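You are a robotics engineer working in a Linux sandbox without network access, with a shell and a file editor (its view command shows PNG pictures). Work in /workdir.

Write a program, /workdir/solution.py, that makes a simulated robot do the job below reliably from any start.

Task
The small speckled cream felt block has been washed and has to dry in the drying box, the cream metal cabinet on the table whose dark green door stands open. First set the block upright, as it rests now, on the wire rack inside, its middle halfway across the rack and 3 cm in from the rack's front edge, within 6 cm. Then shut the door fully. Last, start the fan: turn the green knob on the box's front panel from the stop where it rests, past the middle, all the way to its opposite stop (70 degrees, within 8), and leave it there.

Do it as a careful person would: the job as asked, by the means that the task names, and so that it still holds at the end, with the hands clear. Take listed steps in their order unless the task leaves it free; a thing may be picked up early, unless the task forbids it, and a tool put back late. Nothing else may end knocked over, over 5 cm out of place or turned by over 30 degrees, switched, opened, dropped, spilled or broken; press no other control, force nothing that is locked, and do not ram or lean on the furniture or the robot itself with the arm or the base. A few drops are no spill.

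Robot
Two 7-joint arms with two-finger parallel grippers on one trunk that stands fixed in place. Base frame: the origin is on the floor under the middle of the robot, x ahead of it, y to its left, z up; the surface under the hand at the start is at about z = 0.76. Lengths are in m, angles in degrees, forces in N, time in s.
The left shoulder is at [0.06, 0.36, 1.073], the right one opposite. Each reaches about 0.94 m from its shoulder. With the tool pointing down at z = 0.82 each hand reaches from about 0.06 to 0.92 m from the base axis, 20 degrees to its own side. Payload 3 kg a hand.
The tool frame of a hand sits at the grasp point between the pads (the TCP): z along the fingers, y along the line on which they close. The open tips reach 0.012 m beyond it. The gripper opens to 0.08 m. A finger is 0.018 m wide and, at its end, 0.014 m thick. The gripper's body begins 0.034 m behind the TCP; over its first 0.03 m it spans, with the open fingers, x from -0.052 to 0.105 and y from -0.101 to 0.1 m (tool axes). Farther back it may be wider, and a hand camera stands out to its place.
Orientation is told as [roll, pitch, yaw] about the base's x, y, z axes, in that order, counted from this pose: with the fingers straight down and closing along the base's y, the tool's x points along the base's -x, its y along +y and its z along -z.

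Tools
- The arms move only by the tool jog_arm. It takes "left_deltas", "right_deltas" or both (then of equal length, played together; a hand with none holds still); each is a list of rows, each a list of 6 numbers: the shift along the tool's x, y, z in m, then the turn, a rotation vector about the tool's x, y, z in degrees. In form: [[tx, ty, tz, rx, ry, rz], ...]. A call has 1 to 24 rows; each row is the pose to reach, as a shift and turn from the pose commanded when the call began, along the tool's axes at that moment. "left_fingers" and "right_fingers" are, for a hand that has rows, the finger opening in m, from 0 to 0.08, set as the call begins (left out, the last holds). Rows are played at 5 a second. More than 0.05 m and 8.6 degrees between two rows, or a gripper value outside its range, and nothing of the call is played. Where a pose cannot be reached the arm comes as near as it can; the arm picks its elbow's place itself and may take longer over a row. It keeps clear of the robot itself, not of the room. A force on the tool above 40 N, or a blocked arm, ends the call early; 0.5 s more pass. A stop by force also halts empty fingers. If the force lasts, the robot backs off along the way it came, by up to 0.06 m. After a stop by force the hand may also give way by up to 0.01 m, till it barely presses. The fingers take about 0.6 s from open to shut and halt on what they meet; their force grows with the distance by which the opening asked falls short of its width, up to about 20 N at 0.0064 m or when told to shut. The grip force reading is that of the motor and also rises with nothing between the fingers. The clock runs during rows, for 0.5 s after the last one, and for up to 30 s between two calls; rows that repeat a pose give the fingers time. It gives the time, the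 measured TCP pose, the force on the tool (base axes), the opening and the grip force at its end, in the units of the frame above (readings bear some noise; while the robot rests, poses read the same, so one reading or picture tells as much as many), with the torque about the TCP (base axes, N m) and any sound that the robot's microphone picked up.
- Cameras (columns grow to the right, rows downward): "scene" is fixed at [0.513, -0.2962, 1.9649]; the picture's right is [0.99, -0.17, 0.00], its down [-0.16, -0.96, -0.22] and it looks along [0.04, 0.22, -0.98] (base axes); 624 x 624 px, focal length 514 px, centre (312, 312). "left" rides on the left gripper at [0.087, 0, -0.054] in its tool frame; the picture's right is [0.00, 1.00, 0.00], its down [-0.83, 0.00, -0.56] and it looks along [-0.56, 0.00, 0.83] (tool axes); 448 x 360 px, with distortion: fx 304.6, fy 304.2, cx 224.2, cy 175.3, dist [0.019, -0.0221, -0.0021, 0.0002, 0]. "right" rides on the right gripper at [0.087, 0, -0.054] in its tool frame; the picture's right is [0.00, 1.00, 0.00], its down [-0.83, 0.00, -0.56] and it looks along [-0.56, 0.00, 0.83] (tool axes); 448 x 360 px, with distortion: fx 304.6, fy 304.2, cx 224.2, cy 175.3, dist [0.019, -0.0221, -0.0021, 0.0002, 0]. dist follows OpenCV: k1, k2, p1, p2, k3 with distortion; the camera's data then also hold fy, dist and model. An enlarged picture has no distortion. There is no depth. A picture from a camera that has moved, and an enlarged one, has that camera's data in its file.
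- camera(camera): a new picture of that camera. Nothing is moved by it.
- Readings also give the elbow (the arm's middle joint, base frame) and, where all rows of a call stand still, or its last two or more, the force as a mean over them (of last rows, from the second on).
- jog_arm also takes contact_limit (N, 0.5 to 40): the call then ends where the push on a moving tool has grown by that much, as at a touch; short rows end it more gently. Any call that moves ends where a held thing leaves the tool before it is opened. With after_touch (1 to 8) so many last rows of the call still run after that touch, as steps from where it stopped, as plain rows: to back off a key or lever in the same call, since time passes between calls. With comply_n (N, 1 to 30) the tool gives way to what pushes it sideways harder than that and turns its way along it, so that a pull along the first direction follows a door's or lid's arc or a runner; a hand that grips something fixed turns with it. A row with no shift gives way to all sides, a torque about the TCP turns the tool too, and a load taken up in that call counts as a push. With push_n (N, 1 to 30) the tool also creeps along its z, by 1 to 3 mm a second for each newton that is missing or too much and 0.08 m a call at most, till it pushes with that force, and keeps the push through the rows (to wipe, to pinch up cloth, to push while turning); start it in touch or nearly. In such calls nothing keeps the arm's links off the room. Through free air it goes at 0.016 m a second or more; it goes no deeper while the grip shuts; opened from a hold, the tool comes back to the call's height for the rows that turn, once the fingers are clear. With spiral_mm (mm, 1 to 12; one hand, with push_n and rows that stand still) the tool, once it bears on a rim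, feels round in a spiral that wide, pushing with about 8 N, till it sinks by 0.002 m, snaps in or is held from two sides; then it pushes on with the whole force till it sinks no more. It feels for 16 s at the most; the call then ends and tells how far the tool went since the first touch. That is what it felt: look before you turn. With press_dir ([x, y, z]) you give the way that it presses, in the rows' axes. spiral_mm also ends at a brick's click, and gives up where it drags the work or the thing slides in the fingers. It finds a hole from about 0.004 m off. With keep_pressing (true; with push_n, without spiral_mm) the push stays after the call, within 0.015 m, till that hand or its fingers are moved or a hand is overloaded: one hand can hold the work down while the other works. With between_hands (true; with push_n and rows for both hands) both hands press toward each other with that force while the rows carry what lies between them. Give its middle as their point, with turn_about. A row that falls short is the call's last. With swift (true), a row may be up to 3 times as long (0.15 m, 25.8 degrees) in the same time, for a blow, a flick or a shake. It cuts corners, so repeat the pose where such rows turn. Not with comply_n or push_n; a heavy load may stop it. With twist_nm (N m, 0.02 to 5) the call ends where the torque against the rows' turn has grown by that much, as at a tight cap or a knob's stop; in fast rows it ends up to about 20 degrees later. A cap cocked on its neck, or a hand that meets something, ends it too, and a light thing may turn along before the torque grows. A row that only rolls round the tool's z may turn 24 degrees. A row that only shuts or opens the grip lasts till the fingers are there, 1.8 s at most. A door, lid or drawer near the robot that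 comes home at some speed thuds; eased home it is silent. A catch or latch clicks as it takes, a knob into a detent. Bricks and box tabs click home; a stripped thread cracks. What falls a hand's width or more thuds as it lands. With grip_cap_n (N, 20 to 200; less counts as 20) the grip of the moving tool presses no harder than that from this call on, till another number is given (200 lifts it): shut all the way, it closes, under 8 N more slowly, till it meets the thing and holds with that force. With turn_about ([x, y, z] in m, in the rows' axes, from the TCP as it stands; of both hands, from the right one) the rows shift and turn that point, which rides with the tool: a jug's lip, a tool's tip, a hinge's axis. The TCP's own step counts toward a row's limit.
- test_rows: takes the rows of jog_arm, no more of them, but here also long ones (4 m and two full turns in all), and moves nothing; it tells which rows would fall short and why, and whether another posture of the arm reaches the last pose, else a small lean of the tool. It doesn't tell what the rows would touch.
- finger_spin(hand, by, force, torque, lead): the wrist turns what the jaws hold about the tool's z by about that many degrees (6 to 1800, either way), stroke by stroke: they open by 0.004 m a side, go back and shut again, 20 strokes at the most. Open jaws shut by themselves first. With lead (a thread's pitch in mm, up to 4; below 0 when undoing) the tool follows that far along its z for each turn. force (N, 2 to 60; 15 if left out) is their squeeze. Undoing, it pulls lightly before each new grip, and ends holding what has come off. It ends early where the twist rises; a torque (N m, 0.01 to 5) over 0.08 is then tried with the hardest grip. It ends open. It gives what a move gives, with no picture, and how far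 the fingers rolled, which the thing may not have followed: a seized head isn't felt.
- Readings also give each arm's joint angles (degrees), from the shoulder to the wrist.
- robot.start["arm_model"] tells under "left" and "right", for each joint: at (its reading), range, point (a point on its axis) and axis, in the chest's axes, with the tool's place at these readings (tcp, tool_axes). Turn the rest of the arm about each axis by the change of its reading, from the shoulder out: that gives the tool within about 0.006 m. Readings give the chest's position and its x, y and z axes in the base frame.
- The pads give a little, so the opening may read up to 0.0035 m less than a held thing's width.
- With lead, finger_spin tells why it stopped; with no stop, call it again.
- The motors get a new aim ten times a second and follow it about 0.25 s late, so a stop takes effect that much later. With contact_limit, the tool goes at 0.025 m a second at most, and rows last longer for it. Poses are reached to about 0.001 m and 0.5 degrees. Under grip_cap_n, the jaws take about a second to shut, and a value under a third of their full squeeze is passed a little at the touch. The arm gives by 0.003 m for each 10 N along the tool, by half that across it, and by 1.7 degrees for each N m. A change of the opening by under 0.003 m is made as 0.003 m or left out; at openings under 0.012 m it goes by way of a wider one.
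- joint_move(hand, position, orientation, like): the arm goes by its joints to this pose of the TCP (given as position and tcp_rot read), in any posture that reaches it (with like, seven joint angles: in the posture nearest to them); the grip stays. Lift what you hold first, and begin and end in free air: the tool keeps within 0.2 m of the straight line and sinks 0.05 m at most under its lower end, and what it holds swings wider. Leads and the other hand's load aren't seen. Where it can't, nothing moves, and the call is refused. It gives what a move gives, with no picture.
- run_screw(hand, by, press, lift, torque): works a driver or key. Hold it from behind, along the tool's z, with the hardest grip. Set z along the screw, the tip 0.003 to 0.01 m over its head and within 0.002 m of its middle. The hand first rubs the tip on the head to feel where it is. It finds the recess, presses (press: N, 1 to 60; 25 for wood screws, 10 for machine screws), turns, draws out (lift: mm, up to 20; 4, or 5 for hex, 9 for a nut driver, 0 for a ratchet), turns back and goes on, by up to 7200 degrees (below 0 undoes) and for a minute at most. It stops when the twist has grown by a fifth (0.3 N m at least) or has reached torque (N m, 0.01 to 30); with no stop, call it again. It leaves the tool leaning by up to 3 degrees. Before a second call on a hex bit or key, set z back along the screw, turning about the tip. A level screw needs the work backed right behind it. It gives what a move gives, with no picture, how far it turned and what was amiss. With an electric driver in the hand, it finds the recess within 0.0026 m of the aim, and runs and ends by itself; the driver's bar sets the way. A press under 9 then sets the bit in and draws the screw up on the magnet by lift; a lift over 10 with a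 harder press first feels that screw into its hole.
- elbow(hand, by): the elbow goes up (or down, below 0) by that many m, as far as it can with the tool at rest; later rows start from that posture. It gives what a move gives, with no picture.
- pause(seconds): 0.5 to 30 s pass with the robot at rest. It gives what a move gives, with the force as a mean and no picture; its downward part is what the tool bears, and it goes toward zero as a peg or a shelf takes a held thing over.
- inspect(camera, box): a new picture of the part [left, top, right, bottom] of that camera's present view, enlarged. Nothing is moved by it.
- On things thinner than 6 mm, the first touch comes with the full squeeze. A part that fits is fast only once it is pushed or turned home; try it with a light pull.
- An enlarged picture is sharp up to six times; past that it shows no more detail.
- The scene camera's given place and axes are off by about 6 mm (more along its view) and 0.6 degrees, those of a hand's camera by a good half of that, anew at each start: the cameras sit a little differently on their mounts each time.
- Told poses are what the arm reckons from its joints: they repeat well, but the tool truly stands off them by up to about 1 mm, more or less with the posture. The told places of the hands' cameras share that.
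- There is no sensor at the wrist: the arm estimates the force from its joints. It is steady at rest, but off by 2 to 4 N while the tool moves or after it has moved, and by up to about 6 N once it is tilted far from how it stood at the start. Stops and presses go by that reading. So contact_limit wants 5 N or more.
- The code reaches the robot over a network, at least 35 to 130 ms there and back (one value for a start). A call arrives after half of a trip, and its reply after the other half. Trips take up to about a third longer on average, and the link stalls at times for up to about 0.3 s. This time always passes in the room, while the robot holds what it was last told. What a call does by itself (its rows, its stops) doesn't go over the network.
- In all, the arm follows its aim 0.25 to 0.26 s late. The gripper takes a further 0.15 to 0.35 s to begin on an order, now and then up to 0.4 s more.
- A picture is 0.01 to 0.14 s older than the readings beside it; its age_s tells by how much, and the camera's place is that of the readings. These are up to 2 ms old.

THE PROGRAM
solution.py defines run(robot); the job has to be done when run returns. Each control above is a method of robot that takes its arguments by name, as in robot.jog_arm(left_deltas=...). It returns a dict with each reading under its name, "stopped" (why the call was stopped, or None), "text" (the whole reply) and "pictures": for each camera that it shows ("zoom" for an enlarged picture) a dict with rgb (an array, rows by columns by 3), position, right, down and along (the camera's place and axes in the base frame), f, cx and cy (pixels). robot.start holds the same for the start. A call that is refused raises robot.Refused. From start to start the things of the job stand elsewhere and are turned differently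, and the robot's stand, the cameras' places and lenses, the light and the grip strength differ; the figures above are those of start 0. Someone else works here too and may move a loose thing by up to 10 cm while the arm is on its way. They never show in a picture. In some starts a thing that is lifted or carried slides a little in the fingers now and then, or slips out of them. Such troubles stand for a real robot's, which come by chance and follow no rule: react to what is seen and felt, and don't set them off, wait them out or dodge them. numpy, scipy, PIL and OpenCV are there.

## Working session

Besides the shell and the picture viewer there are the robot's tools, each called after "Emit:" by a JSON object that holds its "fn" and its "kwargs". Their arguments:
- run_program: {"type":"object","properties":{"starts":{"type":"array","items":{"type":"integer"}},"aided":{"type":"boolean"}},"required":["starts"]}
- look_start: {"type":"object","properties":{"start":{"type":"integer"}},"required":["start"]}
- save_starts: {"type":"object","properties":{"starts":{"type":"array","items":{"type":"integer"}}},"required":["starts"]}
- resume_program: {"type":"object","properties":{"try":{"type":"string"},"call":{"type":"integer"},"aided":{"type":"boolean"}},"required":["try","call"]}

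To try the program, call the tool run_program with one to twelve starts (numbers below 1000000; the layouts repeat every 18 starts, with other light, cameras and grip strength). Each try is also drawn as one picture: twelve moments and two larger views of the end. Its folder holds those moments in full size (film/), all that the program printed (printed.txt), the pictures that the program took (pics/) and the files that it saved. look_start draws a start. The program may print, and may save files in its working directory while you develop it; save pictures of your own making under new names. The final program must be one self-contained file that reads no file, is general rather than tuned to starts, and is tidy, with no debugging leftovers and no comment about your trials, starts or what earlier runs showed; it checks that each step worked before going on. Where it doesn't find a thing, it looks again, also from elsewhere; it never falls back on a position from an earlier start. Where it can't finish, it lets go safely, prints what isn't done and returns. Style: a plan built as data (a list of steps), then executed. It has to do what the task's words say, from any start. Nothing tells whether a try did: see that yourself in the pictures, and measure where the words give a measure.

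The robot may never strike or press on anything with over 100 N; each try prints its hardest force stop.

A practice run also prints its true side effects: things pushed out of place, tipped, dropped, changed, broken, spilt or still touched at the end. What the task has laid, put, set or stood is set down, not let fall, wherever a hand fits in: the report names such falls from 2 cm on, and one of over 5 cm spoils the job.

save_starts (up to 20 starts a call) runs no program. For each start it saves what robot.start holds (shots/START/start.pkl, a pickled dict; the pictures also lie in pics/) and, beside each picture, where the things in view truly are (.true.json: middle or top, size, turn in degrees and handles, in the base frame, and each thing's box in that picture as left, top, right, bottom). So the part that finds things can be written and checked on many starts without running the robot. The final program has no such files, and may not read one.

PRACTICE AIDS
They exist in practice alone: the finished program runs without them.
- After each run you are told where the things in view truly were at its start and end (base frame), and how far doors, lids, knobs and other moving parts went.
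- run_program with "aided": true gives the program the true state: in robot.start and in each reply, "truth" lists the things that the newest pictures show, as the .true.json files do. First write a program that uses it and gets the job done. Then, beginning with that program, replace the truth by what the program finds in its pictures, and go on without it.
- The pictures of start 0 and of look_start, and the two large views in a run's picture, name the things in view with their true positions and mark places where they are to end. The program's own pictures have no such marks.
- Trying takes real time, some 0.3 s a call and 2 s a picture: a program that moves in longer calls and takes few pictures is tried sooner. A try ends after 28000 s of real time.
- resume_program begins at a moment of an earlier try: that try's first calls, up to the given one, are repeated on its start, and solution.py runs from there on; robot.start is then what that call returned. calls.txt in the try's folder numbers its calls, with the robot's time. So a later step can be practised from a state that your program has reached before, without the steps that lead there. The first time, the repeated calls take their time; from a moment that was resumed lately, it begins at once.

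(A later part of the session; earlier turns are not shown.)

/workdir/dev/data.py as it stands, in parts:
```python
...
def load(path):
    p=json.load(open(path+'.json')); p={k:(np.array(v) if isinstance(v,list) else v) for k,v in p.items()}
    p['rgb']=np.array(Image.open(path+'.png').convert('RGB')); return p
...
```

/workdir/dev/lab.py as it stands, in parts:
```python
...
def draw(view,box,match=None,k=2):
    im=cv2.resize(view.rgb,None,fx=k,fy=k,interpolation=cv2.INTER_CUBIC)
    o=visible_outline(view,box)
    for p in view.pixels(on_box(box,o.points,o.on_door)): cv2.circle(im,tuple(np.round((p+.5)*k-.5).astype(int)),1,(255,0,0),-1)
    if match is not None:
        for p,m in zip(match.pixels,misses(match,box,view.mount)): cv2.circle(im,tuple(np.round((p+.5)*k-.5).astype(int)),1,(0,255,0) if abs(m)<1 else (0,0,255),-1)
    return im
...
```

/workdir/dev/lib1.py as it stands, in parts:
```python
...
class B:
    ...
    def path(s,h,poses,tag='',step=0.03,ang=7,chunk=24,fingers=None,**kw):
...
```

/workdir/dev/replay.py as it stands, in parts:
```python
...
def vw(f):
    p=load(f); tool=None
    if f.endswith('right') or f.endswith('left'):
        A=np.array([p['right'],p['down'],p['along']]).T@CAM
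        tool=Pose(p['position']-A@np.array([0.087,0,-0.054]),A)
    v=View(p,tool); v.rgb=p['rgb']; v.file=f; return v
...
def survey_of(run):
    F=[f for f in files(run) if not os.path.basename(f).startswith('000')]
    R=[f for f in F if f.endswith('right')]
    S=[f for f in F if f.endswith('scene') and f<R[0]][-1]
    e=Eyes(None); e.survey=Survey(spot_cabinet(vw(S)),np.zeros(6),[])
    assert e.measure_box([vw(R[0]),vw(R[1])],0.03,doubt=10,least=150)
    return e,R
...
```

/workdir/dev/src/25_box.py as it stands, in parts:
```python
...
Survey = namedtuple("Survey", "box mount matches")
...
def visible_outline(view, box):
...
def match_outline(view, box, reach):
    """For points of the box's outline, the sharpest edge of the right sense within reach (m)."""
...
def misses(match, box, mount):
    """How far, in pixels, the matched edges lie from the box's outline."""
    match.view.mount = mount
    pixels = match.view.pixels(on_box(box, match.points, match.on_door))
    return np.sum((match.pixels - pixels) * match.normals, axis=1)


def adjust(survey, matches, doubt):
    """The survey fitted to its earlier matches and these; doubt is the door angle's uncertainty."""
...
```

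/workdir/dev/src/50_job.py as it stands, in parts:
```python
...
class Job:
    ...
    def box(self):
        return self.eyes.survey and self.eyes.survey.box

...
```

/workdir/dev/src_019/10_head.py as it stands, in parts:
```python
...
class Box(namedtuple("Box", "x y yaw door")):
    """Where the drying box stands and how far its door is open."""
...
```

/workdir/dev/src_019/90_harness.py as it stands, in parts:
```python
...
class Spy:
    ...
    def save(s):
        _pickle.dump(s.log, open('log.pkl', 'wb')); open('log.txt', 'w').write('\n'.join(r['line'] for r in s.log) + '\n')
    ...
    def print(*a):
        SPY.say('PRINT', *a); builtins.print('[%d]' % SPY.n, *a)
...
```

Emit:
{"fn": "run_program", "kwargs": {"starts": [2028,2029,2030,2031,2032,2033,360012,360013,360014,360015,360016,360017]}}

```text
start 2028: the program ran to its end; ended at 133 s after 90 calls; force stops 0; side effects: none; picture: runs/024_start2028/film.png
truly, at the start (base frame, m): felt block middle [0.38, 0.015, 0.774], turned 53.0 degrees; drying box rack top [1.02, -0.42, 0.802], turned -90.0 degrees; drying box door middle [0.752, -0.292, 0.887], turned to 88.0 degrees (shut 0.0, open 110.0); drying box knob middle [0.894, -0.604, 0.84], turned to -35.0 degrees (shut -35.0, open 35.0); wooden plaque middle [0.695, -0.08, 0.768], turned -81.0 degrees; berry coaster middle [0.705, 0.105, 0.767], turned -10.0 degrees; cork facing middle [0.47, 0.25, 0.761], turned -90.0 degrees; blue flower coaster middle [0.67, 0.215, 0.767], turned -50.0 degrees; sponge middle [0.85, -0.155, 0.776]
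truly, at the end (base frame, m): felt block middle [0.958, -0.421, 0.816], turned 15.0 degrees; drying box rack top [1.02, -0.42, 0.802], turned -90.0 degrees; drying box door middle [0.901, -0.426, 0.887], turned to -0.0 degrees (shut 0.0, open 110.0); drying box knob middle [0.894, -0.604, 0.84], turned to -35.0 degrees (shut -35.0, open 35.0); drying box cord middle [0.872, -0.74, 0.791]; drying box plug middle [0.82, -0.798, 0.92], turned -180.0 degrees; old plaque middle [0.47, 0.415, 0.769], turned -90.0 degrees
truly, parts that move: drying box door turns from 0 (shut) to 110 (open) degrees: 88 at the start, -0 to 88 on the way, -0 at the end; drying box knob turns from -35 (shut) to 35 (open) degrees: -35 at the start, -35 to -35 on the way, -35 at the end; drying box fan turns from 0 (shut) to 360 (open) degrees: 0 at the start, 0 to 0 on the way, 0 at the end; press plate slides from 0 (shut) to 14 (open) mm: -0 at the start, -0 to -0 on the way, -0 at the end; press screw turns from 0 (shut) to 1620 (open) degrees: 0 at the start, 0 to 0 on the way, 0 at the end
Could not face the knob: the front panel cannot be made out.
Could not face the knob: the front panel cannot be made out.
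Not done: face the knob; turn the knob to its far stop; take the hand clear.

start 2029: the program ran to its end; ended at 139 s after 91 calls; force stops 0; side effects: none; picture: runs/024_start2029/film.png
truly, at the start (base frame, m): felt block middle [0.483, -0.038, 0.774], turned -173.0 degrees; drying box rack top [0.92, -0.52, 0.802], turned -90.0 degrees; drying box door middle [0.652, -0.392, 0.887], turned to 88.0 degrees (shut 0.0, open 110.0); drying box knob middle [0.794, -0.704, 0.84], turned to -35.0 degrees (shut -35.0, open 35.0); berry coaster middle [0.605, 0.005, 0.767], turned -10.0 degrees; wooden plaque middle [0.595, -0.18, 0.768], turned -81.0 degrees; blue flower coaster middle [0.57, 0.115, 0.767], turned -50.0 degrees; cork facing middle [0.37, 0.15, 0.761], turned -90.0 degrees; wax tin middle [0.75, -0.055, 0.77], turned -90.0 degrees; mixing cup middle [0.732, 0.058, 0.795], turned -90.0 degrees; sponge middle [0.75, -0.255, 0.776]; paint cup middle [0.72, 0.15, 0.79], turned -90.0 degrees; plain coaster middle [0.595, 0.24, 0.767], turned -90.0 degrees
truly, at the end (base frame, m): felt block middle [0.865, -0.518, 0.816], turned -166.0 degrees; drying box rack top [0.92, -0.52, 0.802], turned -90.0 degrees; drying box door middle [0.801, -0.526, 0.887], turned to -0.0 degrees (shut 0.0, open 110.0); drying box knob middle [0.794, -0.704, 0.84], turned to 34.9 degrees (shut -35.0, open 35.0); drying box cord middle [0.772, -0.84, 0.791]; drying box plug middle [0.72, -0.898, 0.92], turned -180.0 degrees; 34 mm flat brush middle [0.478, 0.452, 0.774], turned -155.0 degrees; berry print dish middle [0.447, 0.649, 0.781], turned -90.0 degrees; woven mat middle [0.47, 0.64, 0.764], turned -94.0 degrees; drying box fan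 middle [1.061, -0.515, 0.895], turned to 84589.3 degrees (shut 0.0, open 360.0)
truly, parts that move: drying box door turns from 0 (shut) to 110 (open) degrees: 88 at the start, -0 to 88 on the way, -0 at the end; drying box knob turns from -35 (shut) to 35 (open) degrees: -35 at the start, -35 to 34.9 on the way, 34.9 at the end; drying box fan turns from 0 (shut) to 360 (open) degrees: 0 at the start, 0 to 84589.3 on the way, 84589.3 at the end; press plate slides from 0 (shut) to 14 (open) mm: -0 at the start, -0 to -0 on the way, -0 at the end; press screw turns from 0 (shut) to 1620 (open) degrees: 0 at the start, 0 to 0 on the way, 0 at the end
The block is on the rack, the door is shut and the knob is at its far stop.

start 2030: the program ran to its end; ended at 140 s after 88 calls; force stops 0; side effects: none; picture: runs/024_start2030/film.png
truly, at the start (base frame, m): felt block middle [0.394, 0.225, 0.774], turned -10.0 degrees; drying box rack top [1.02, -0.22, 0.802], turned -90.0 degrees; drying box door middle [0.752, -0.092, 0.887], turned to 88.0 degrees (shut 0.0, open 110.0); drying box knob middle [0.894, -0.404, 0.84], turned to -35.0 degrees (shut -35.0, open 35.0); wooden plaque middle [0.695, 0.12, 0.768], turned -81.0 degrees; berry coaster middle [0.705, 0.305, 0.767], turned -10.0 degrees; sponge middle [0.85, 0.045, 0.776]; wax tin middle [0.85, 0.245, 0.77], turned -90.0 degrees; blue flower coaster middle [0.67, 0.415, 0.767], turned -50.0 degrees
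truly, at the end (base frame, m): felt block middle [0.951, -0.214, 0.816], turned 15.0 degrees; drying box rack top [1.02, -0.22, 0.802], turned -90.0 degrees; drying box door middle [0.901, -0.226, 0.887], turned to -0.0 degrees (shut 0.0, open 110.0); drying box knob middle [0.894, -0.404, 0.84], turned to 34.2 degrees (shut -35.0, open 35.0); drying box cord middle [0.872, -0.54, 0.791]; drying box plug middle [0.82, -0.598, 0.92], turned -180.0 degrees; old plaque middle [0.47, 0.615, 0.769], turned -90.0 degrees; cork facing middle [0.47, 0.45, 0.761], turned -90.0 degrees; drying box fan middle [1.161, -0.215, 0.895], turned to 82755.3 degrees (shut 0.0, open 360.0)
truly, parts that move: drying box door turns from 0 (shut) to 110 (open) degrees: 88 at the start, -0 to 88 on the way, -0 at the end; drying box knob turns from -35 (shut) to 35 (open) degrees: -35 at the start, -35 to 34.5 on the way, 34.2 at the end; press plate slides from 0 (shut) to 14 (open) mm: -0 at the start, -0 to -0 on the way, -0 at the end; press screw turns from 0 (shut) to 1620 (open) degrees: 0 at the start, 0 to 0 on the way, 0 at the end; drying box fan turns from 0 (shut) to 360 (open) degrees: 0 at the start, 0 to 82755.3 on the way, 82755.3 at the end
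The block is on the rack, the door is shut and the knob is at its far stop.

start 2031: the program ran to its end; ended at 140 s after 89 calls; force stops 0; side effects: none; picture: runs/024_start2031/film.png
truly, at the start (base frame, m): felt block middle [0.364, 0.315, 0.774], turned -47.0 degrees; drying box rack top [0.97, -0.17, 0.802], turned -90.0 degrees; drying box door middle [0.702, -0.042, 0.887], turned to 88.0 degrees (shut 0.0, open 110.0); drying box knob middle [0.844, -0.354, 0.84], turned to -35.0 degrees (shut -35.0, open 35.0); drying box plug middle [0.77, -0.548, 0.92], turned -180.0 degrees; wooden plaque middle [0.645, 0.17, 0.768], turned -81.0 degrees; drying box cord middle [0.822, -0.49, 0.791]; berry coaster middle [0.655, 0.355, 0.767], turned -10.0 degrees; sponge middle [0.8, 0.095, 0.776]
truly, at the end (base frame, m): felt block middle [0.912, -0.166, 0.816], turned -75.0 degrees; drying box rack top [0.97, -0.17, 0.802], turned -90.0 degrees; drying box door middle [0.851, -0.176, 0.887], turned to -0.0 degrees (shut 0.0, open 110.0); drying box knob middle [0.844, -0.354, 0.84], turned to 34.8 degrees (shut -35.0, open 35.0); drying box cord middle [0.822, -0.49, 0.791]; drying box plug middle [0.77, -0.548, 0.92], turned -180.0 degrees; cork facing middle [0.42, 0.5, 0.761], turned -90.0 degrees; old plaque middle [0.42, 0.665, 0.769], turned -90.0 degrees; drying box fan middle [1.111, -0.165, 0.895], turned to 91871.5 degrees (shut 0.0, open 360.0)
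truly, parts that move: drying box door turns from 0 (shut) to 110 (open) degrees: 88 at the start, -0 to 88 on the way, -0 at the end; drying box knob turns from -35 (shut) to 35 (open) degrees: -35 at the start, -35 to 34.8 on the way, 34.8 at the end; drying box fan turns from 0 (shut) to 360 (open) degrees: 0 at the start, 0 to 91871.5 on the way, 91871.5 at the end; press plate slides from 0 (shut) to 14 (open) mm: -0 at the start, -0 to -0 on the way, -0 at the end; press ram slides from 0 (shut) to 36 (open) mm: 0 at the start, 0 to 0 on the way, 0 at the end; press screw turns from 0 (shut) to 1620 (open) degrees: 0 at the start, 0 to 0 on the way, 0 at the end
The block is on the rack, the door is shut and the knob is at its far stop.

start 2032: the program ran to its end; ended at 148 s after 89 calls; force stops 0; side effects: none; picture: runs/024_start2032/film.png
truly, at the start (base frame, m): felt block middle [0.434, 0.111, 0.774], turned 134.0 degrees; drying box rack top [0.97, -0.27, 0.802], turned -90.0 degrees; drying box door middle [0.702, -0.142, 0.887], turned to 88.0 degrees (shut 0.0, open 110.0); drying box knob middle [0.844, -0.454, 0.84], turned to -35.0 degrees (shut -35.0, open 35.0); wooden plaque middle [0.645, 0.07, 0.768], turned -81.0 degrees; sponge middle [0.8, -0.005, 0.776]; berry coaster middle [0.655, 0.255, 0.767], turned -10.0 degrees
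truly, at the end (base frame, m): felt block middle [0.912, -0.267, 0.816], turned -166.0 degrees; drying box rack top [0.97, -0.27, 0.802], turned -90.0 degrees; drying box door middle [0.851, -0.276, 0.887], turned to -0.0 degrees (shut 0.0, open 110.0); drying box knob middle [0.844, -0.454, 0.84], turned to 33.9 degrees (shut -35.0, open 35.0); drying box cord middle [0.822, -0.59, 0.791]; drying box plug middle [0.77, -0.648, 0.92], turned -180.0 degrees; drying box fan middle [1.111, -0.265, 0.895], turned to 91493.9 degrees (shut 0.0, open 360.0)
truly, parts that move: drying box door turns from 0 (shut) to 110 (open) degrees: 88 at the start, -0 to 88 on the way, -0 at the end; drying box knob turns from -35 (shut) to 35 (open) degrees: -35 at the start, -35 to 33.9 on the way, 33.9 at the end; drying box fan turns from 0 (shut) to 360 (open) degrees: 0 at the start, 0 to 91493.9 on the way, 91493.9 at the end
The block is on the rack, the door is shut and the knob is at its far stop.

start 2033: the program ran to its end; ended at 177 s after 121 calls; force stops 0; side effects: none; picture: runs/024_start2033/film.png
truly, at the start (base frame, m): felt block middle [0.426, 0.068, 0.774], turned 15.0 degrees; drying box rack top [0.97, -0.37, 0.802], turned -90.0 degrees; drying box door middle [0.702, -0.242, 0.887], turned to 88.0 degrees (shut 0.0, open 110.0); drying box knob middle [0.844, -0.554, 0.84], turned to -35.0 degrees (shut -35.0, open 35.0); wooden plaque middle [0.645, -0.03, 0.768], turned -81.0 degrees
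truly, at the end (base frame, m): felt block middle [0.908, -0.365, 0.816], turned 15.0 degrees; drying box rack top [0.97, -0.37, 0.802], turned -90.0 degrees; drying box door middle [0.851, -0.376, 0.887], turned to -0.0 degrees (shut 0.0, open 110.0); drying box knob middle [0.844, -0.554, 0.84], turned to 34.5 degrees (shut -35.0, open 35.0); drying box cord middle [0.821, -0.69, 0.791]; drying box plug middle [0.77, -0.748, 0.92], turned 180.0 degrees; old plaque middle [0.42, 0.465, 0.769], turned -90.0 degrees; 34 mm flat brush middle [0.528, 0.602, 0.774], turned -155.0 degrees; drying box fan middle [1.111, -0.365, 0.895], turned to 89120.4 degrees (shut 0.0, open 360.0)
truly, parts that move: drying box door turns from 0 (shut) to 110 (open) degrees: 88 at the start, -0 to 88 on the way, -0 at the end; drying box knob turns from -35 (shut) to 35 (open) degrees: -35 at the start, -35 to 34.5 on the way, 34.5 at the end; drying box fan turns from 0 (shut) to 360 (open) degrees: 0 at the start, 0 to 89120.4 on the way, 89120.4 at the end; press plate slides from 0 (shut) to 14 (open) mm: -0 at the start, -0 to -0 on the way, -0 at the end; press screw turns from 0 (shut) to 1620 (open) degrees: 0 at the start, 0 to 0 on the way, 0 at the end
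Could not bring the block to the box: the block has slipped out of the fingers.
Could not bring the block to the box: the block has slipped out of the fingers.
The block is on the rack, the door is shut and the knob is at its far stop.

start 360012: the program ran to its end; ended at 139 s after 92 calls; force stops 0; side effects: none; picture: runs/024_start360012/film.png
truly, at the start (base frame, m): felt block middle [0.38, 0.015, 0.774], turned 53.0 degrees; drying box door middle [0.752, -0.292, 0.887], turned to 88.0 degrees (shut 0.0, open 110.0); drying box knob middle [0.894, -0.604, 0.84], turned to -35.0 degrees (shut -35.0, open 35.0); wooden plaque middle [0.695, -0.08, 0.768], turned -81.0 degrees; berry coaster middle [0.705, 0.105, 0.767], turned -10.0 degrees; wax tin middle [0.85, 0.045, 0.77], turned -90.0 degrees; blue flower coaster middle [0.67, 0.215, 0.767], turned -50.0 degrees; mixing cup middle [0.832, 0.158, 0.795], turned -90.0 degrees; sponge middle [0.85, -0.155, 0.776]; paint cup middle [0.82, 0.25, 0.79], turned -90.0 degrees
truly, at the end (base frame, m): felt block middle [0.955, -0.414, 0.816], turned 15.0 degrees; drying box rack top [1.02, -0.42, 0.802], turned -90.0 degrees; drying box door middle [0.901, -0.426, 0.887], turned to -0.0 degrees (shut 0.0, open 110.0); drying box knob middle [0.894, -0.604, 0.84], turned to 33.7 degrees (shut -35.0, open 35.0); drying box cord middle [0.872, -0.74, 0.791]; drying box plug middle [0.82, -0.798, 0.92], turned -180.0 degrees; old plaque middle [0.47, 0.415, 0.769], turned -90.0 degrees; 34 mm flat brush middle [0.578, 0.552, 0.774], turned -155.0 degrees; drying box fan middle [1.161, -0.415, 0.895], turned to 84805.0 degrees (shut 0.0, open 360.0)
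truly, parts that move: drying box door turns from 0 (shut) to 110 (open) degrees: 88 at the start, -0 to 88 on the way, -0 at the end; drying box knob turns from -35 (shut) to 35 (open) degrees: -35 at the start, -35 to 33.7 on the way, 33.7 at the end; drying box fan turns from 0 (shut) to 360 (open) degrees: 0 at the start, 0 to 84805 on the way, 84805 at the end; press plate slides from 0 (shut) to 14 (open) mm: -0 at the start, -0 to -0 on the way, -0 at the end; press ram slides from 0 (shut) to 36 (open) mm: 0 at the start, 0 to 0 on the way, 0 at the end; press screw turns from 0 (shut) to 1620 (open) degrees: 0 at the start, 0 to 0 on the way, 0 at the end
The block is on the rack, the door is shut and the knob is at its far stop.

start 360013: the program ran to its end; ended at 146 s after 95 calls; force stops 0; side effects: none; picture: runs/024_start360013/film.png
truly, at the start (base frame, m): felt block middle [0.483, -0.038, 0.774], turned -173.0 degrees; drying box door middle [0.652, -0.392, 0.887], turned to 88.0 degrees (shut 0.0, open 110.0); drying box knob middle [0.794, -0.704, 0.84], turned to -35.0 degrees (shut -35.0, open 35.0); cork facing middle [0.37, 0.15, 0.761], turned -90.0 degrees; berry coaster middle [0.605, 0.005, 0.767], turned -10.0 degrees; blue flower coaster middle [0.57, 0.115, 0.767], turned -50.0 degrees; wooden plaque middle [0.595, -0.18, 0.768], turned -81.0 degrees
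truly, at the end (base frame, m): felt block middle [0.865, -0.517, 0.816], turned -166.0 degrees; drying box door middle [0.801, -0.526, 0.887], turned to -0.0 degrees (shut 0.0, open 110.0); drying box knob middle [0.794, -0.704, 0.84], turned to 35.0 degrees (shut -35.0, open 35.0); drying box cord middle [0.772, -0.84, 0.791]; drying box plug middle [0.72, -0.898, 0.92], turned -180.0 degrees; drying box fan middle [1.061, -0.515, 0.895], turned to 99909.6 degrees (shut 0.0, open 360.0)
truly, parts that move: drying box door turns from 0 (shut) to 110 (open) degrees: 88 at the start, -0 to 88 on the way, -0 at the end; drying box knob turns from -35 (shut) to 35 (open) degrees: -35 at the start, -35 to 35 on the way, 35 at the end; drying box fan turns from 0 (shut) to 360 (open) degrees: 0 at the start, 0 to 99909.6 on the way, 99909.6 at the end; press plate slides from 0 (shut) to 14 (open) mm: -0 at the start, -0 to -0 on the way, -0 at the end; press ram slides from 0 (shut) to 36 (open) mm: 0 at the start, 0 to 0 on the way, 0 at the end; press screw turns from 0 (shut) to 1620 (open) degrees: 0 at the start, 0 to 0 on the way, 0 at the end
The block is on the rack, the door is shut and the knob is at its far stop.

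start 360014: the program ran to its end; ended at 201 s after 152 calls; force stops 0; side effects: none; picture: runs/024_start360014/film.png
truly, at the start (base frame, m): felt block middle [0.394, 0.225, 0.774], turned -10.0 degrees; drying box rack top [1.02, -0.22, 0.802], turned -90.0 degrees; drying box door middle [0.752, -0.092, 0.887], turned to 88.0 degrees (shut 0.0, open 110.0); drying box knob middle [0.894, -0.404, 0.84], turned to -35.0 degrees (shut -35.0, open 35.0); wooden plaque middle [0.695, 0.12, 0.768], turned -81.0 degrees; berry coaster middle [0.705, 0.305, 0.767], turned -10.0 degrees; wax tin middle [0.85, 0.245, 0.77], turned -90.0 degrees; sponge middle [0.85, 0.045, 0.776]; blue flower coaster middle [0.67, 0.415, 0.767], turned -50.0 degrees; mixing cup middle [0.832, 0.358, 0.795], turned -90.0 degrees; drying box plug middle [0.82, -0.598, 0.92], turned 180.0 degrees; paint cup middle [0.82, 0.45, 0.79], turned -90.0 degrees; cork facing middle [0.47, 0.45, 0.761], turned -90.0 degrees; bead bowl middle [0.95, 0.34, 0.783], turned -90.0 degrees
truly, at the end (base frame, m): felt block middle [0.948, -0.213, 0.816], turned 15.0 degrees; drying box rack top [1.02, -0.22, 0.802], turned -90.0 degrees; drying box door middle [0.901, -0.226, 0.887], turned to -0.0 degrees (shut 0.0, open 110.0); drying box knob middle [0.894, -0.404, 0.84], turned to 33.9 degrees (shut -35.0, open 35.0); drying box cord middle [0.871, -0.54, 0.791]; drying box plug middle [0.82, -0.598, 0.92], turned 180.0 degrees; old plaque middle [0.47, 0.615, 0.769], turned -90.0 degrees; cork facing middle [0.47, 0.45, 0.761], turned -90.0 degrees; drying box fan middle [1.161, -0.215, 0.895], turned to 83564.4 degrees (shut 0.0, open 360.0)
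truly, parts that move: drying box door turns from 0 (shut) to 110 (open) degrees: 88 at the start, -0 to 88 on the way, -0 at the end; drying box knob turns from -35 (shut) to 35 (open) degrees: -35 at the start, -35 to 33.9 on the way, 33.9 at the end; drying box fan turns from 0 (shut) to 360 (open) degrees: 0 at the start, 0 to 83564.4 on the way, 83564.4 at the end; press plate slides from 0 (shut) to 14 (open) mm: -0 at the start, -0 to -0 on the way, -0 at the end; press ram slides from 0 (shut) to 36 (open) mm: 0 at the start, 0 to 0 on the way, 0 at the end; press screw turns from 0 (shut) to 1620 (open) degrees: 0 at the start, 0 to 0 on the way, 0 at the end
Could not bring the block to the box: the block has slipped out of the fingers.
Could not bring the block to the box: the block has slipped out of the fingers.
Could not bring the block to the box: the block has slipped out of the fingers.
Could not bring the block to the box: the block has slipped out of the fingers.
The block is on the rack, the door is shut and the knob is at its far stop.

start 360015: the program ran to its end; ended at 169 s after 171 calls; force stops 0; side effects: none; picture: runs/024_start360015/film.png
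truly, at the start (base frame, m): felt block middle [0.364, 0.315, 0.774], turned -47.0 degrees; drying box rack top [0.97, -0.17, 0.802], turned -90.0 degrees; drying box door middle [0.702, -0.042, 0.887], turned to 88.0 degrees (shut 0.0, open 110.0); drying box knob middle [0.844, -0.354, 0.84], turned to -35.0 degrees (shut -35.0, open 35.0); wooden plaque middle [0.645, 0.17, 0.768], turned -81.0 degrees; drying box plug middle [0.77, -0.548, 0.92], turned 180.0 degrees; sponge middle [0.8, 0.095, 0.776]; berry coaster middle [0.655, 0.355, 0.767], turned -10.0 degrees
truly, at the end (base frame, m): felt block middle [0.911, -0.166, 0.816], turned -75.0 degrees; drying box rack top [0.97, -0.17, 0.802], turned -90.0 degrees; drying box door middle [0.851, -0.176, 0.887], turned to -0.0 degrees (shut 0.0, open 110.0); drying box knob middle [0.844, -0.354, 0.84], turned to 34.9 degrees (shut -35.0, open 35.0); drying box cord middle [0.821, -0.49, 0.791]; drying box plug middle [0.77, -0.548, 0.92], turned 180.0 degrees; cork facing middle [0.42, 0.5, 0.761], turned -90.0 degrees; old plaque middle [0.42, 0.665, 0.769], turned -90.0 degrees; drying box fan middle [1.111, -0.165, 0.895], turned to 87394.2 degrees (shut 0.0, open 360.0)
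truly, parts that move: drying box door turns from 0 (shut) to 110 (open) degrees: 88 at the start, 0 to 88 on the way, -0 at the end; drying box knob turns from -35 (shut) to 35 (open) degrees: -35 at the start, -35 to 34.9 on the way, 34.9 at the end; drying box fan turns from 0 (shut) to 360 (open) degrees: 0 at the start, 0 to 87394.2 on the way, 87394.2 at the end; press plate slides from 0 (shut) to 14 (open) mm: -0 at the start, -0 to -0 on the way, -0 at the end; press ram slides from 0 (shut) to 36 (open) mm: 0 at the start, 0 to 0 on the way, 0 at the end; press screw turns from 0 (shut) to 1620 (open) degrees: 0 at the start, 0 to 0 on the way, 0 at the end
The block is on the rack, the door is shut and the knob is at its far stop.

start 360016: the program ran to its end; ended at 161 s after 108 calls; force stops 0; side effects: none; picture: runs/024_start360016/film.png
truly, at the start (base frame, m): felt block middle [0.434, 0.111, 0.774], turned 134.0 degrees; drying box rack top [0.97, -0.27, 0.802], turned -90.0 degrees; drying box door middle [0.702, -0.142, 0.887], turned to 88.0 degrees (shut 0.0, open 110.0); drying box knob middle [0.844, -0.454, 0.84], turned to -35.0 degrees (shut -35.0, open 35.0); wooden plaque middle [0.645, 0.07, 0.768], turned -81.0 degrees; sponge middle [0.8, -0.005, 0.776]; drying box plug middle [0.77, -0.648, 0.92], turned -180.0 degrees; berry coaster middle [0.655, 0.255, 0.767], turned -10.0 degrees; wax tin middle [0.8, 0.195, 0.77], turned -90.0 degrees
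truly, at the end (base frame, m): felt block middle [0.911, -0.265, 0.816], turned -165.0 degrees; drying box rack top [0.97, -0.27, 0.802], turned -90.0 degrees; drying box door middle [0.851, -0.276, 0.887], turned to -0.0 degrees (shut 0.0, open 110.0); drying box knob middle [0.844, -0.454, 0.84], turned to 34.8 degrees (shut -35.0, open 35.0); drying box cord middle [0.822, -0.59, 0.791]; drying box plug middle [0.77, -0.648, 0.92], turned -180.0 degrees; drying box fan middle [1.111, -0.265, 0.895], turned to 92572.8 degrees (shut 0.0, open 360.0)
truly, parts that move: drying box door turns from 0 (shut) to 110 (open) degrees: 88 at the start, -0 to 88 on the way, -0 at the end; drying box knob turns from -35 (shut) to 35 (open) degrees: -35 at the start, -35 to 34.8 on the way, 34.8 at the end; drying box fan turns from 0 (shut) to 360 (open) degrees: 0 at the start, 0 to 92572.8 on the way, 92572.8 at the end; press plate slides from 0 (shut) to 14 (open) mm: -0 at the start, -0 to -0 on the way, -0 at the end; press ram slides from 0 (shut) to 36 (open) mm: 0 at the start, 0 to 0 on the way, 0 at the end; press screw turns from 0 (shut) to 1620 (open) degrees: 0 at the start, 0 to 0 on the way, 0 at the end
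Could not bring the block to the box: the block has slipped out of the fingers.
Could not bring the block to the box: the block has slipped out of the fingers.
The block is on the rack, the door is shut and the knob is at its far stop.

start 360017: the program ran to its end; ended at 146 s after 91 calls; force stops 0; side effects: none; picture: runs/024_start360017/film.png
truly, at the start (base frame, m): felt block middle [0.426, 0.068, 0.774], turned 15.0 degrees; drying box rack top [0.97, -0.37, 0.802], turned -90.0 degrees; drying box door middle [0.702, -0.242, 0.887], turned to 88.0 degrees (shut 0.0, open 110.0); drying box knob middle [0.844, -0.554, 0.84], turned to -35.0 degrees (shut -35.0, open 35.0); wooden plaque middle [0.645, -0.03, 0.768], turned -81.0 degrees; berry coaster middle [0.655, 0.155, 0.767], turned -10.0 degrees
truly, at the end (base frame, m): felt block middle [0.913, -0.365, 0.816], turned 15.0 degrees; drying box rack top [0.97, -0.37, 0.802], turned -90.0 degrees; drying box door middle [0.851, -0.376, 0.887], turned to -0.0 degrees (shut 0.0, open 110.0); drying box knob middle [0.844, -0.554, 0.84], turned to 34.5 degrees (shut -35.0, open 35.0); drying box cord middle [0.822, -0.69, 0.791]; drying box plug middle [0.77, -0.748, 0.92], turned -180.0 degrees; old plaque middle [0.42, 0.465, 0.769], turned -90.0 degrees; 34 mm flat brush middle [0.528, 0.602, 0.774], turned -155.0 degrees; drying box fan middle [1.111, -0.365, 0.895], turned to 88095.4 degrees (shut 0.0, open 360.0)
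truly, parts that move: drying box door turns from 0 (shut) to 110 (open) degrees: 88 at the start, -0 to 88 on the way, -0 at the end; drying box knob turns from -35 (shut) to 35 (open) degrees: -35 at the start, -35 to 34.5 on the way, 34.5 at the end; press plate slides from 0 (shut) to 14 (open) mm: -0 at the start, -0 to -0 on the way, -0 at the end; press ram slides from 0 (shut) to 36 (open) mm: 0 at the start, 0 to 0 on the way, 0 at the end; press screw turns from 0 (shut) to 1620 (open) degrees: 0 at the start, 0 to 0 on the way, 0 at the end; drying box fan turns from 0 (shut) to 360 (open) degrees: 0 at the start, 0 to 88095.4 on the way, 88095.4 at the end
The block is on the rack, the door is shut and the knob is at its far stop.
```

```bash
cd /workdir && ls runs/023_start2026/pics | grep png | tr '\n' ' '; echo; sed -n 50,85p runs/023_start2026/calls.txt | tr '\n' ';'
```

```text
000_left.png 000_right.png 000_scene.png 002_scene.png 004_right.png 006_right.png 007_scene.png 008_zoom.png 011_right.png 012_zoom.png 015_right.png 028_right.png 029_zoom.png 033_right.png 034_zoom.png 036_right.png 057_right.png 064_right.png 071_right.png 081_right.png 088_right.png 096_right.png 102_right.png 117_right.png 124_right.png 126_right.png 142_right.png 
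50 58.2 s jog_arm;51 62.4 s joint_move;52 65.1 s joint_move;53 65.9 s jog_arm;54 66.8 s jog_arm;55 66.9 s camera;56 67.9 s jog_arm;57 70.7 s jog_arm;58 72.3 s jog_arm;59 74.3 s jog_arm;60 74.4 s camera;61 75.8 s jog_arm;62 76.9 s pause;63 77.8 s jog_arm;64 81.3 s jog_arm;65 82.4 s pause;66 83.6 s jog_arm;67 84.3 s jog_arm;68 85.5 s jog_arm;69 85.6 s camera;70 86.6 s jog_arm;71 89.4 s jog_arm;72 91.3 s jog_arm;73 92.7 s jog_arm;74 92.8 s camera;75 97.2 s jog_arm;76 98.6 s jog_arm;77 99.7 s pause;78 101.3 s jog_arm;79 102.0 s jog_arm;80 103.2 s jog_arm;81 103.2 s camera;82 106.0 s jog_arm;83 108.8 s joint_move;84 112.8 s joint_move;85 112.8 s camera;
```

```bash
cd /workdir && ls runs/024_start2028/pics | grep png | tr '\n' ' '; echo; ls runs/024_start360015/pics | grep png | tr '\n' ' '; echo; cat > /tmp/f1.py <<'EOF'
import sys; sys.path.insert(0,'/workdir/dev')
from replay import *
e,R=survey_of('runs/024_start2028')
print(e.survey.box,e.survey.mount)
F=[v for v in map(vw,R) if abs(v.tool.axes[2,2])<0.1]
ims=[]
for v in F[:2]:
    v.mount=e.survey.mount
    s=e.survey
    for reach in np.geomspace(0.008,0.003,4):
        v.mount=s.mount; m=match_outline(v,s.box._replace(door=0),reach)
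        s=adjust(s._replace(box=s.box._replace(door=0)),[m],0.3)
        print(v.file[-9:],len(visible_outline(v,s.box).points),len(m.points),(np.abs(misses(m,s.box,s.mount))<1.5).sum(),np.round(s.box,4))
    ims.append(draw(v,s.box,m,k=2))
Image.fromarray(np.hstack(ims)).save('/tmp/f1.png')
EOF
python3 /tmp/f1.py
```

```text
000_left.png 000_right.png 000_scene.png 003_scene.png 005_right.png 007_right.png 008_scene.png 009_zoom.png 012_right.png 013_zoom.png 016_right.png 038_right.png 045_right.png 048_right.png 054_right.png 063_right.png 068_right.png 083_right.png 093_right.png 104_right.png 
000_left.png 000_right.png 000_scene.png 004_scene.png 006_right.png 008_right.png 009_scene.png 010_zoom.png 011_zoom.png 012_zoom.png 013_zoom.png 014_zoom.png 015_zoom.png 016_zoom.png 018_scene.png 019_zoom.png 020_zoom.png 021_zoom.png 022_zoom.png 023_zoom.png 024_zoom.png 025_zoom.png 027_right.png 028_zoom.png 029_zoom.png 030_zoom.png 031_zoom.png 032_zoom.png 033_zoom.png 034_zoom.png 037_right.png 038_zoom.png 039_zoom.png 040_zoom.png 041_zoom.png 042_zoom.png 043_zoom.png 044_zoom.png 046_right.png 047_zoom.png 048_zoom.png 049_zoom.png 050_zoom.png 051_zoom.png 054_right.png 055_zoom.png 056_zoom.png 057_zoom.png 058_zoom.png 059_zoom.png 060_zoom.png 061_zoom.png 063_right.png 064_zoom.png 065_zoom.png 066_zoom.png 067_zoom.png 068_zoom.png 069_zoom.png 070_zoom.png 073_right.png 074_zoom.png 075_zoom.png 076_zoom.png 077_zoom.png 078_zoom.png 079_zoom.png 080_zoom.png 084_left.png 085_zoom.png 086_zoom.png 087_zoom.png 088_zoom.png 089_zoom.png 090_zoom.png 091_zoom.png 093_left.png 094_zoom.png 099_right.png 100_zoom.png 102_right.png 124_right.png 132_right.png 138_right.png 147_right.png 152_right.png 166_right.png 174_right.png 176_right.png 192_right.png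 
Box(x=np.float64(0.9018293405592273), y=np.float64(-0.2881601179316529), yaw=np.float64(0.046387179094181524), door=np.float64(88.15218151468925)) [-0.00205147 -0.00134418 -0.0055071   0.25557945 -0.28555266 -0.09123564]
093_right 258 44 12 [ 0.9011 -0.2879  0.0978 -0.0121]
093_right 258 38 11 [ 0.9009 -0.2876  0.1207 -0.0076]
093_right 258 33 11 [ 0.9012 -0.288   0.087  -0.0058]
093_right 258 23 13 [ 0.9011 -0.2877  0.107   0.0075]
104_right 257 52 13 [ 0.9015 -0.2883  0.0656 -0.0068]
104_right 258 46 12 [ 0.902  -0.2886  0.0141 -0.0246]
104_right 258 36 14 [ 9.023e-01 -2.886e-01  2.000e-04 -3.790e-02]
104_right 258 26 18 [ 9.022e-01 -2.887e-01 -6.000e-04 -4.720e-02]
```

View /tmp/f1.png

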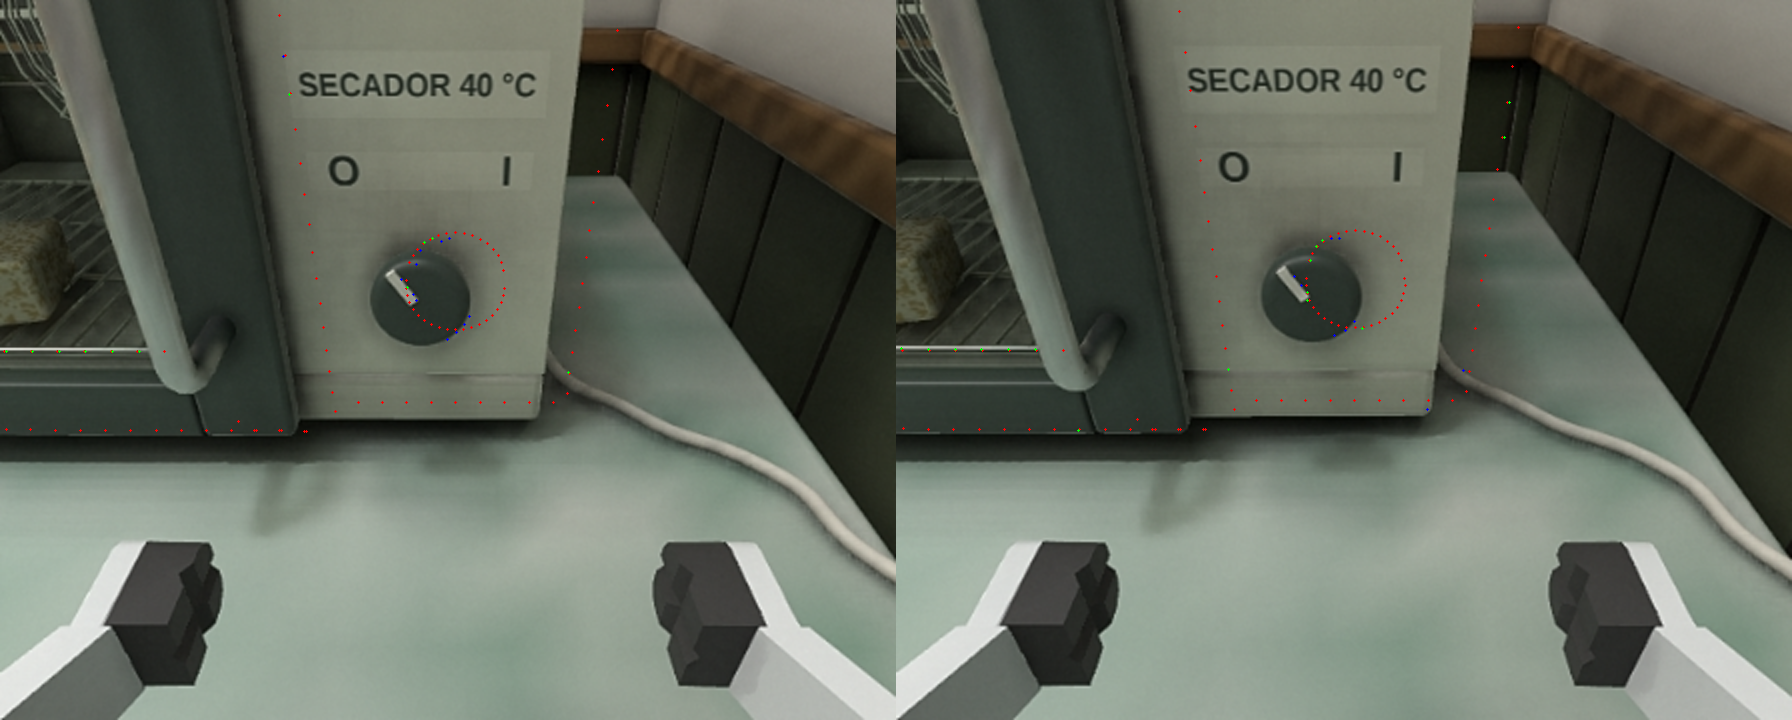

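```bash
cd /workdir && cat > /tmp/f2.py <<'EOF'
import sys; sys.path.insert(0,'/workdir/dev')
from replay import *
from multiprocessing import Pool
PIV={}
for run in glob.glob('runs/0*'):
    if os.path.exists(run+'/log.pkl'):
        for r in pickle.load(open(run+'/log.pkl','rb')):
            for t in r.get('truth') or []:
                if t['name']=='drying box door': PIV[int(run.split('start')[1])%18]=np.array(t['pivot'][:2])
def one(run):
    e,R=survey_of(run); s=e.survey
    V=list(map(vw,R))
    return dict(run=run,piv=PIV.get(int(run.split('start')[1])%18),box=tuple(s.box),mount=s.mount,R=R,
      n=[int((np.abs(misses(m,s.box,s.mount))<1.5).sum()) for m,_ in s.matches],
      knob=[v.file for v in V if abs(v.tool.axes[2,2])<0.1])
runs=sorted(sum((glob.glob('runs/%s_*'%k) for k in ('013','019','020','023','024')),[]))
with Pool(2) as p: S=p.map(one,runs)
pickle.dump(S,open('dev/surveys.pkl','wb'))
for s in S: print(s['run'][5:].ljust(18),(1000*(np.array(s['box'][:2])-s['piv'])).round(1),'%.2f'%s['box'][2],(s['mount']*([1000]*3+[1]*3)).round(1),s['n'])
E=np.array([1000*(np.array(s['box'][:2])-s['piv']) for s in S]); print(E.mean(0),E.std(0))
print(np.std([s['mount'] for s in S],axis=0))
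EOF
time python3 /tmp/f2.py
```

```text
Traceback (most recent call last):
  File "/tmp/f2.py", line 8, in <module>
    for t in r.get('truth') or []:
             ^^^^^
AttributeError: 'tuple' object has no attribute 'get'

real	0m0.442s
user	0m0.595s
sys	0m0.036s
```

```bash
cd /workdir && sed -i "s#for run in glob.glob('runs/0\*'):#for run in glob.glob('runs/009*')+glob.glob('runs/01[0-8]*')+glob.glob('runs/008*'):#; s#for t in r.get('truth') or \[\]:#for t in (r.get('truth') if isinstance(r,dict) else None) or []:#" /tmp/f2.py && time python3 /tmp/f2.py
```

```text
013_start31        [1.1 0.2] 0.04 [-0.2 -2.9  2.3  0.3 -0.1 -0.2] [256, 232]
013_start41        [0.8 1. ] 0.16 [ 0.4  0.  -6.9 -0.1  0.1  0.3] [264, 243]
013_start50        [2.1 1.3] 0.36 [ 1.1  1.3  2.3 -0.1  0.1 -0.1] [275, 223]
013_start51        [ 0.2 -0.3] -0.13 [ 0.9 -1.2  3.9  0.3  0.2 -0. ] [266, 228]
013_start52        [ 1.7 -0.9] 0.05 [ 1.7 -1.3 -2.   0.1  0.1  0.1] [289, 210]
013_start54        [1.9 0.4] 0.13 [ 1.1 -1.3 -2.4 -0.1 -0.1  0.1] [268, 235]
013_start57        [ 5.5 -3.4] -0.14 [-0.1  2.  -6.8 -0.  -0.2 -0.1] [275, 227]
013_start62        [3.  0.1] -0.08 [-0.   2.2  0.6 -0.4  0.  -0.1] [278, 224]
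019_start108       [0.1 0.3] 0.05 [-0.3 -1.6 -0.5  0.1 -0.  -0. ] [269, 237]
019_start109       [ 2. -2.] 0.46 [ 0.1  1.2  4.5  0.1 -0.1 -0.3] [271, 223]
019_start110       [-0.1  1.1] 0.04 [ 0.4  0.5  1.4  0.1 -0.1 -0.2] [255, 239]
019_start111       [3.4 0.3] -0.27 [-0.3 -0.3 -1.1 -0.2  0.  -0.1] [265, 234]
019_start112       [ 2.8 -1.1] -0.24 [ 1.3 -1.1  1.9 -0.3  0.2 -0. ] [257, 225]
019_start113       [0.1 0.1] 0.05 [ 1.8 -0.4  2.3 -0.2  0.2  0. ] [267, 230]
019_start114       [ 1.9 -1. ] -0.00 [ 1.   1.6  3.5 -0.2  0.1 -0.2] [283, 216]
019_start115       [0.4 0.2] -0.04 [-0.4  1.7 -0.1 -0.3  0.1 -0.1] [272, 221]
019_start116       [4.2 0.3] 0.33 [-2.9 -1.6 -3.4 -0.3 -0.3 -0.3] [285, 227]
019_start117       [-0.2 -0.1] 0.27 [ 0.9 -0.5  1.3  0.2 -0.  -0.1] [260, 231]
019_start118       [0.5 0. ] -0.04 [ 1.1  1.5  3.8 -0.1  0.2 -0.1] [274, 223]
019_start119       [3.  1.4] -0.12 [-0.5 -0.5  0.9 -0.2 -0.1 -0.2] [253, 239]
020_start120       [-1.   2.9] 0.04 [ 0.3  1.7 -3.6 -0.1 -0.2 -0.2] [273, 233]
020_start121       [ 1.  -0.9] -0.00 [-0.2 -1.9  0.  -0.1  0.   0. ] [282, 215]
020_start122       [ 2.4 -0.9] 0.04 [ 2.1 -0.4 -2.3  0.1  0.1  0.1] [274, 229]
020_start123       [0.6 1.5] 0.28 [ 0.5  2.4 -4.  -0.2 -0.1 -0. ] [264, 237]
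020_start124       [0.5 0.2] 0.23 [ 1.5  0.2  1.8 -0.   0.1 -0. ] [274, 222]
020_start125       [1.1 0.4] -0.02 [ 0.3  0.9 -3.2  0.  -0.1 -0.1] [269, 232]
020_start180013    [0.  0.8] 0.17 [ 0.4 -0.8 -0.  -0.1  0.  -0. ] [269, 232]
020_start18012     [2.1 0.3] 0.05 [ 3.   0.5  1.1 -0.1  0.1 -0.1] [259, 239]
020_start3617      [ 3.1 -1.5] -0.11 [ 0.7  0.6  4.5  0.2  0.1 -0.2] [276, 215]
020_start540014    [ 4.3 -1.7] -0.08 [ 0.3  2.8 -2.9 -0.2 -0.  -0.1] [270, 222]
020_start72015     [ 2.7 -0.6] -0.12 [ 1.  -1.4 -0.8 -0.   0.2  0.2] [269, 228]
020_start900016    [ 1.1 -1.4] -0.03 [ 1.7 -3.1  1.2  0.3  0.   0.1] [278, 226]
023_start2016      [-0.9 -0.1] 0.61 [-1.7 -0.8  0.4  0.   0.  -0. ] [249, 227]
023_start2017      [ 2.9 -1.1] -0.03 [-1.3  0.6  1.  -0.2 -0.1 -0.4] [266, 243]
023_start2018      [ 4.8 -4.1] -0.41 [-0.5  0.7 -8.3 -0.3 -0.2  0. ] [278, 222]
023_start2019      [-0.5  2.4] 0.23 [-0.  -1.6  0.8  0.2 -0.  -0.1] [256, 237]
023_start2020      [3.2 0.1] -0.18 [ 0.5 -0.2  0.3 -0.   0.  -0.1] [275, 232]
023_start2021      [ 3.5 -3.2] -0.40 [ 1.3  1.6 -3.  -0.2 -0.  -0.1] [255, 232]
023_start2022      [1.8 0.1] -0.14 [ 1.  -2.4 -0.8  0.2  0.1  0.2] [276, 228]
023_start2023      [ 1.  -1.7] 0.10 [-0.5 -0.8  7.4  0.2  0.1 -0.2] [280, 221]
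023_start2024      [ 4.5 -3.4] -0.41 [-0.3  3.4 -6.5 -0.4 -0.  -0. ] [280, 230]
023_start2025      [ 2.4 -0.7] 0.09 [ 0.8 -0.1 -4.5 -0.1  0.1  0.2] [267, 224]
023_start2026      [2.6 0.3] -0.12 [ 1.1  0.4  1.1 -0.  -0.  -0.2] [269, 238]
023_start2027      [ 2.8 -1.5] -0.19 [ 0.6 -0.5 -1.   0.1  0.3  0.3] [275, 225]
024_start2028      [ 5.8 -6.2] 0.05 [-2.1 -1.3 -5.5  0.3 -0.3 -0.1] [278, 219]
024_start2029      [ 3.9 -4.3] -0.52 [ 0.5 -2.1 -1.3  0.   0.1  0. ] [288, 218]
024_start2030      [1.7 1.4] -0.07 [-0.  -2.5  6.8  0.3 -0.  -0.4] [250, 225]
024_start2031      [ 0.9 -1.6] 0.02 [ 0.5 -0.5  0.8  0.1  0.  -0.1] [265, 233]
024_start2032      [ 2.5 -2.6] -0.07 [ 1.7  1.3 -0.2  0.1  0.2  0. ] [284, 216]
024_start2033      [ 0.8 -0.6] 0.09 [-0.2 -2.1  2.6  0.2  0.  -0.1] [259, 229]
024_start360012    [0.2 0.5] 0.02 [ 1.1 -1.7 -0.7  0.1 -0.1 -0.1] [275, 228]
024_start360013    [ 4.8 -4.1] -0.71 [ 1.  -3.3 -2.8  0.   0.   0.2] [280, 231]
024_start360014    [0.4 1.3] 0.09 [-1.  -2.1  0.7 -0.1  0.1  0.2] [255, 233]
024_start360015    [ 1.4 -1.8] 0.09 [-1.  -0.4  1.4  0.1  0.1  0. ] [290, 210]
024_start360016    [ 0.6 -0.9] 0.08 [1.  1.4 0.7 0.1 0.1 0. ] [281, 221]
024_start360017    [ 2.1 -1.9] -0.20 [-0.4 -2.1  1.6  0.1 -0.1 -0.2] [268, 229]
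[ 1.88518875 -0.65313112] [1.6224884  1.72944356]
[0.0010312  0.00157455 0.00320625 0.17737068 0.12390325 0.15062722]
real	0m18.140s
user	0m30.892s
sys	0m2.504s
```

```bash
cd /workdir && cat > /tmp/f3.py <<'EOF'
import sys; sys.path.insert(0,'/workdir/dev')
from replay import *
S=pickle.load(open('dev/surveys.pkl','rb'))
def show(tag,s,piv,ms): 
    r=np.concatenate([misses(m,s.box,s.mount) for m in ms])
    print('   ',tag,(1000*(np.array(s.box[:2])-piv)).round(1),'%.2f %.1f'%s.box[2:],(s.mount*([1000]*3+[1]*3)).round(1),(np.abs(r)<1.5).sum(),(np.abs(r)<0.75).sum(),len(r))
for d in S:
    if np.abs(np.array(d['box'][:2])-d['piv']).max()<0.0044: continue
    print(d['run']); V=[vw(f) for f in d['R'][:2]]
    for tag,s in (('more',Survey(Box(*d['box']),d['mount'],[])),('truth',Survey(Box(*d['piv'],0,88),np.zeros(6),[]))):
        for k,reach in enumerate([0.003]*6 if tag=='more' else [0.008,0.005]+[0.003]*4):
            for v in V: v.mount=s.mount
            ms=[match_outline(v,s.box,reach) for v in V]
            if k==0 and tag=='more': show('start',s,d['piv'],ms)
            s=adjust(s,ms,10)
        show(tag,s,d['piv'],ms)
EOF
python3 /tmp/f3.py
```

```text
runs/013_start57
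    start [ 5.5 -3.4] -0.14 87.9 [-0.1  2.  -6.8 -0.  -0.2 -0.1] 510 421 537
    more [ 5.6 -3.4] -0.15 87.9 [-0.1  2.  -6.7 -0.  -0.2 -0.1] 500 421 537
    truth [ 5.6 -3.4] -0.15 87.9 [-0.1  2.1 -6.8 -0.  -0.2 -0.1] 506 422 536
runs/023_start2018
    start [ 4.8 -4.1] -0.41 87.9 [-0.5  0.7 -8.3 -0.3 -0.2  0. ] 506 428 541
    more [ 4.8 -4.1] -0.41 87.9 [-0.5  0.7 -8.3 -0.3 -0.2  0. ] 505 424 542
    truth [ 4.8 -4.1] -0.42 87.9 [-0.5  0.6 -8.2 -0.3 -0.2  0. ] 496 426 541
runs/023_start2024
    start [ 4.5 -3.4] -0.41 88.0 [-0.3  3.4 -6.5 -0.4 -0.  -0. ] 512 419 545
    more [ 4.5 -3.4] -0.43 88.0 [-0.2  3.4 -6.5 -0.4 -0.  -0. ] 509 408 544
    truth [ 4.5 -3.4] -0.41 88.0 [-0.3  3.4 -6.4 -0.5 -0.  -0. ] 503 417 545
runs/024_start2028
    start [ 5.8 -6.2] 0.05 88.2 [-2.1 -1.3 -5.5  0.3 -0.3 -0.1] 511 402 544
    more [ 5.8 -6.1] 0.07 88.2 [-1.9 -1.4 -5.5  0.3 -0.3 -0.1] 497 401 545
    truth [ 5.8 -6.1] 0.06 88.2 [-1.9 -1.3 -5.6  0.3 -0.3 -0.1] 494 403 545
runs/024_start360013
    start [ 4.8 -4.1] -0.71 88.2 [ 1.  -3.3 -2.8  0.   0.   0.2] 517 438 540
    more [ 4.8 -4. ] -0.73 88.1 [ 1.1 -3.3 -2.8  0.   0.   0.2] 512 437 539
    truth [ 4.8 -4.1] -0.72 88.2 [ 1.1 -3.3 -2.9  0.   0.   0.2] 510 439 540
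```

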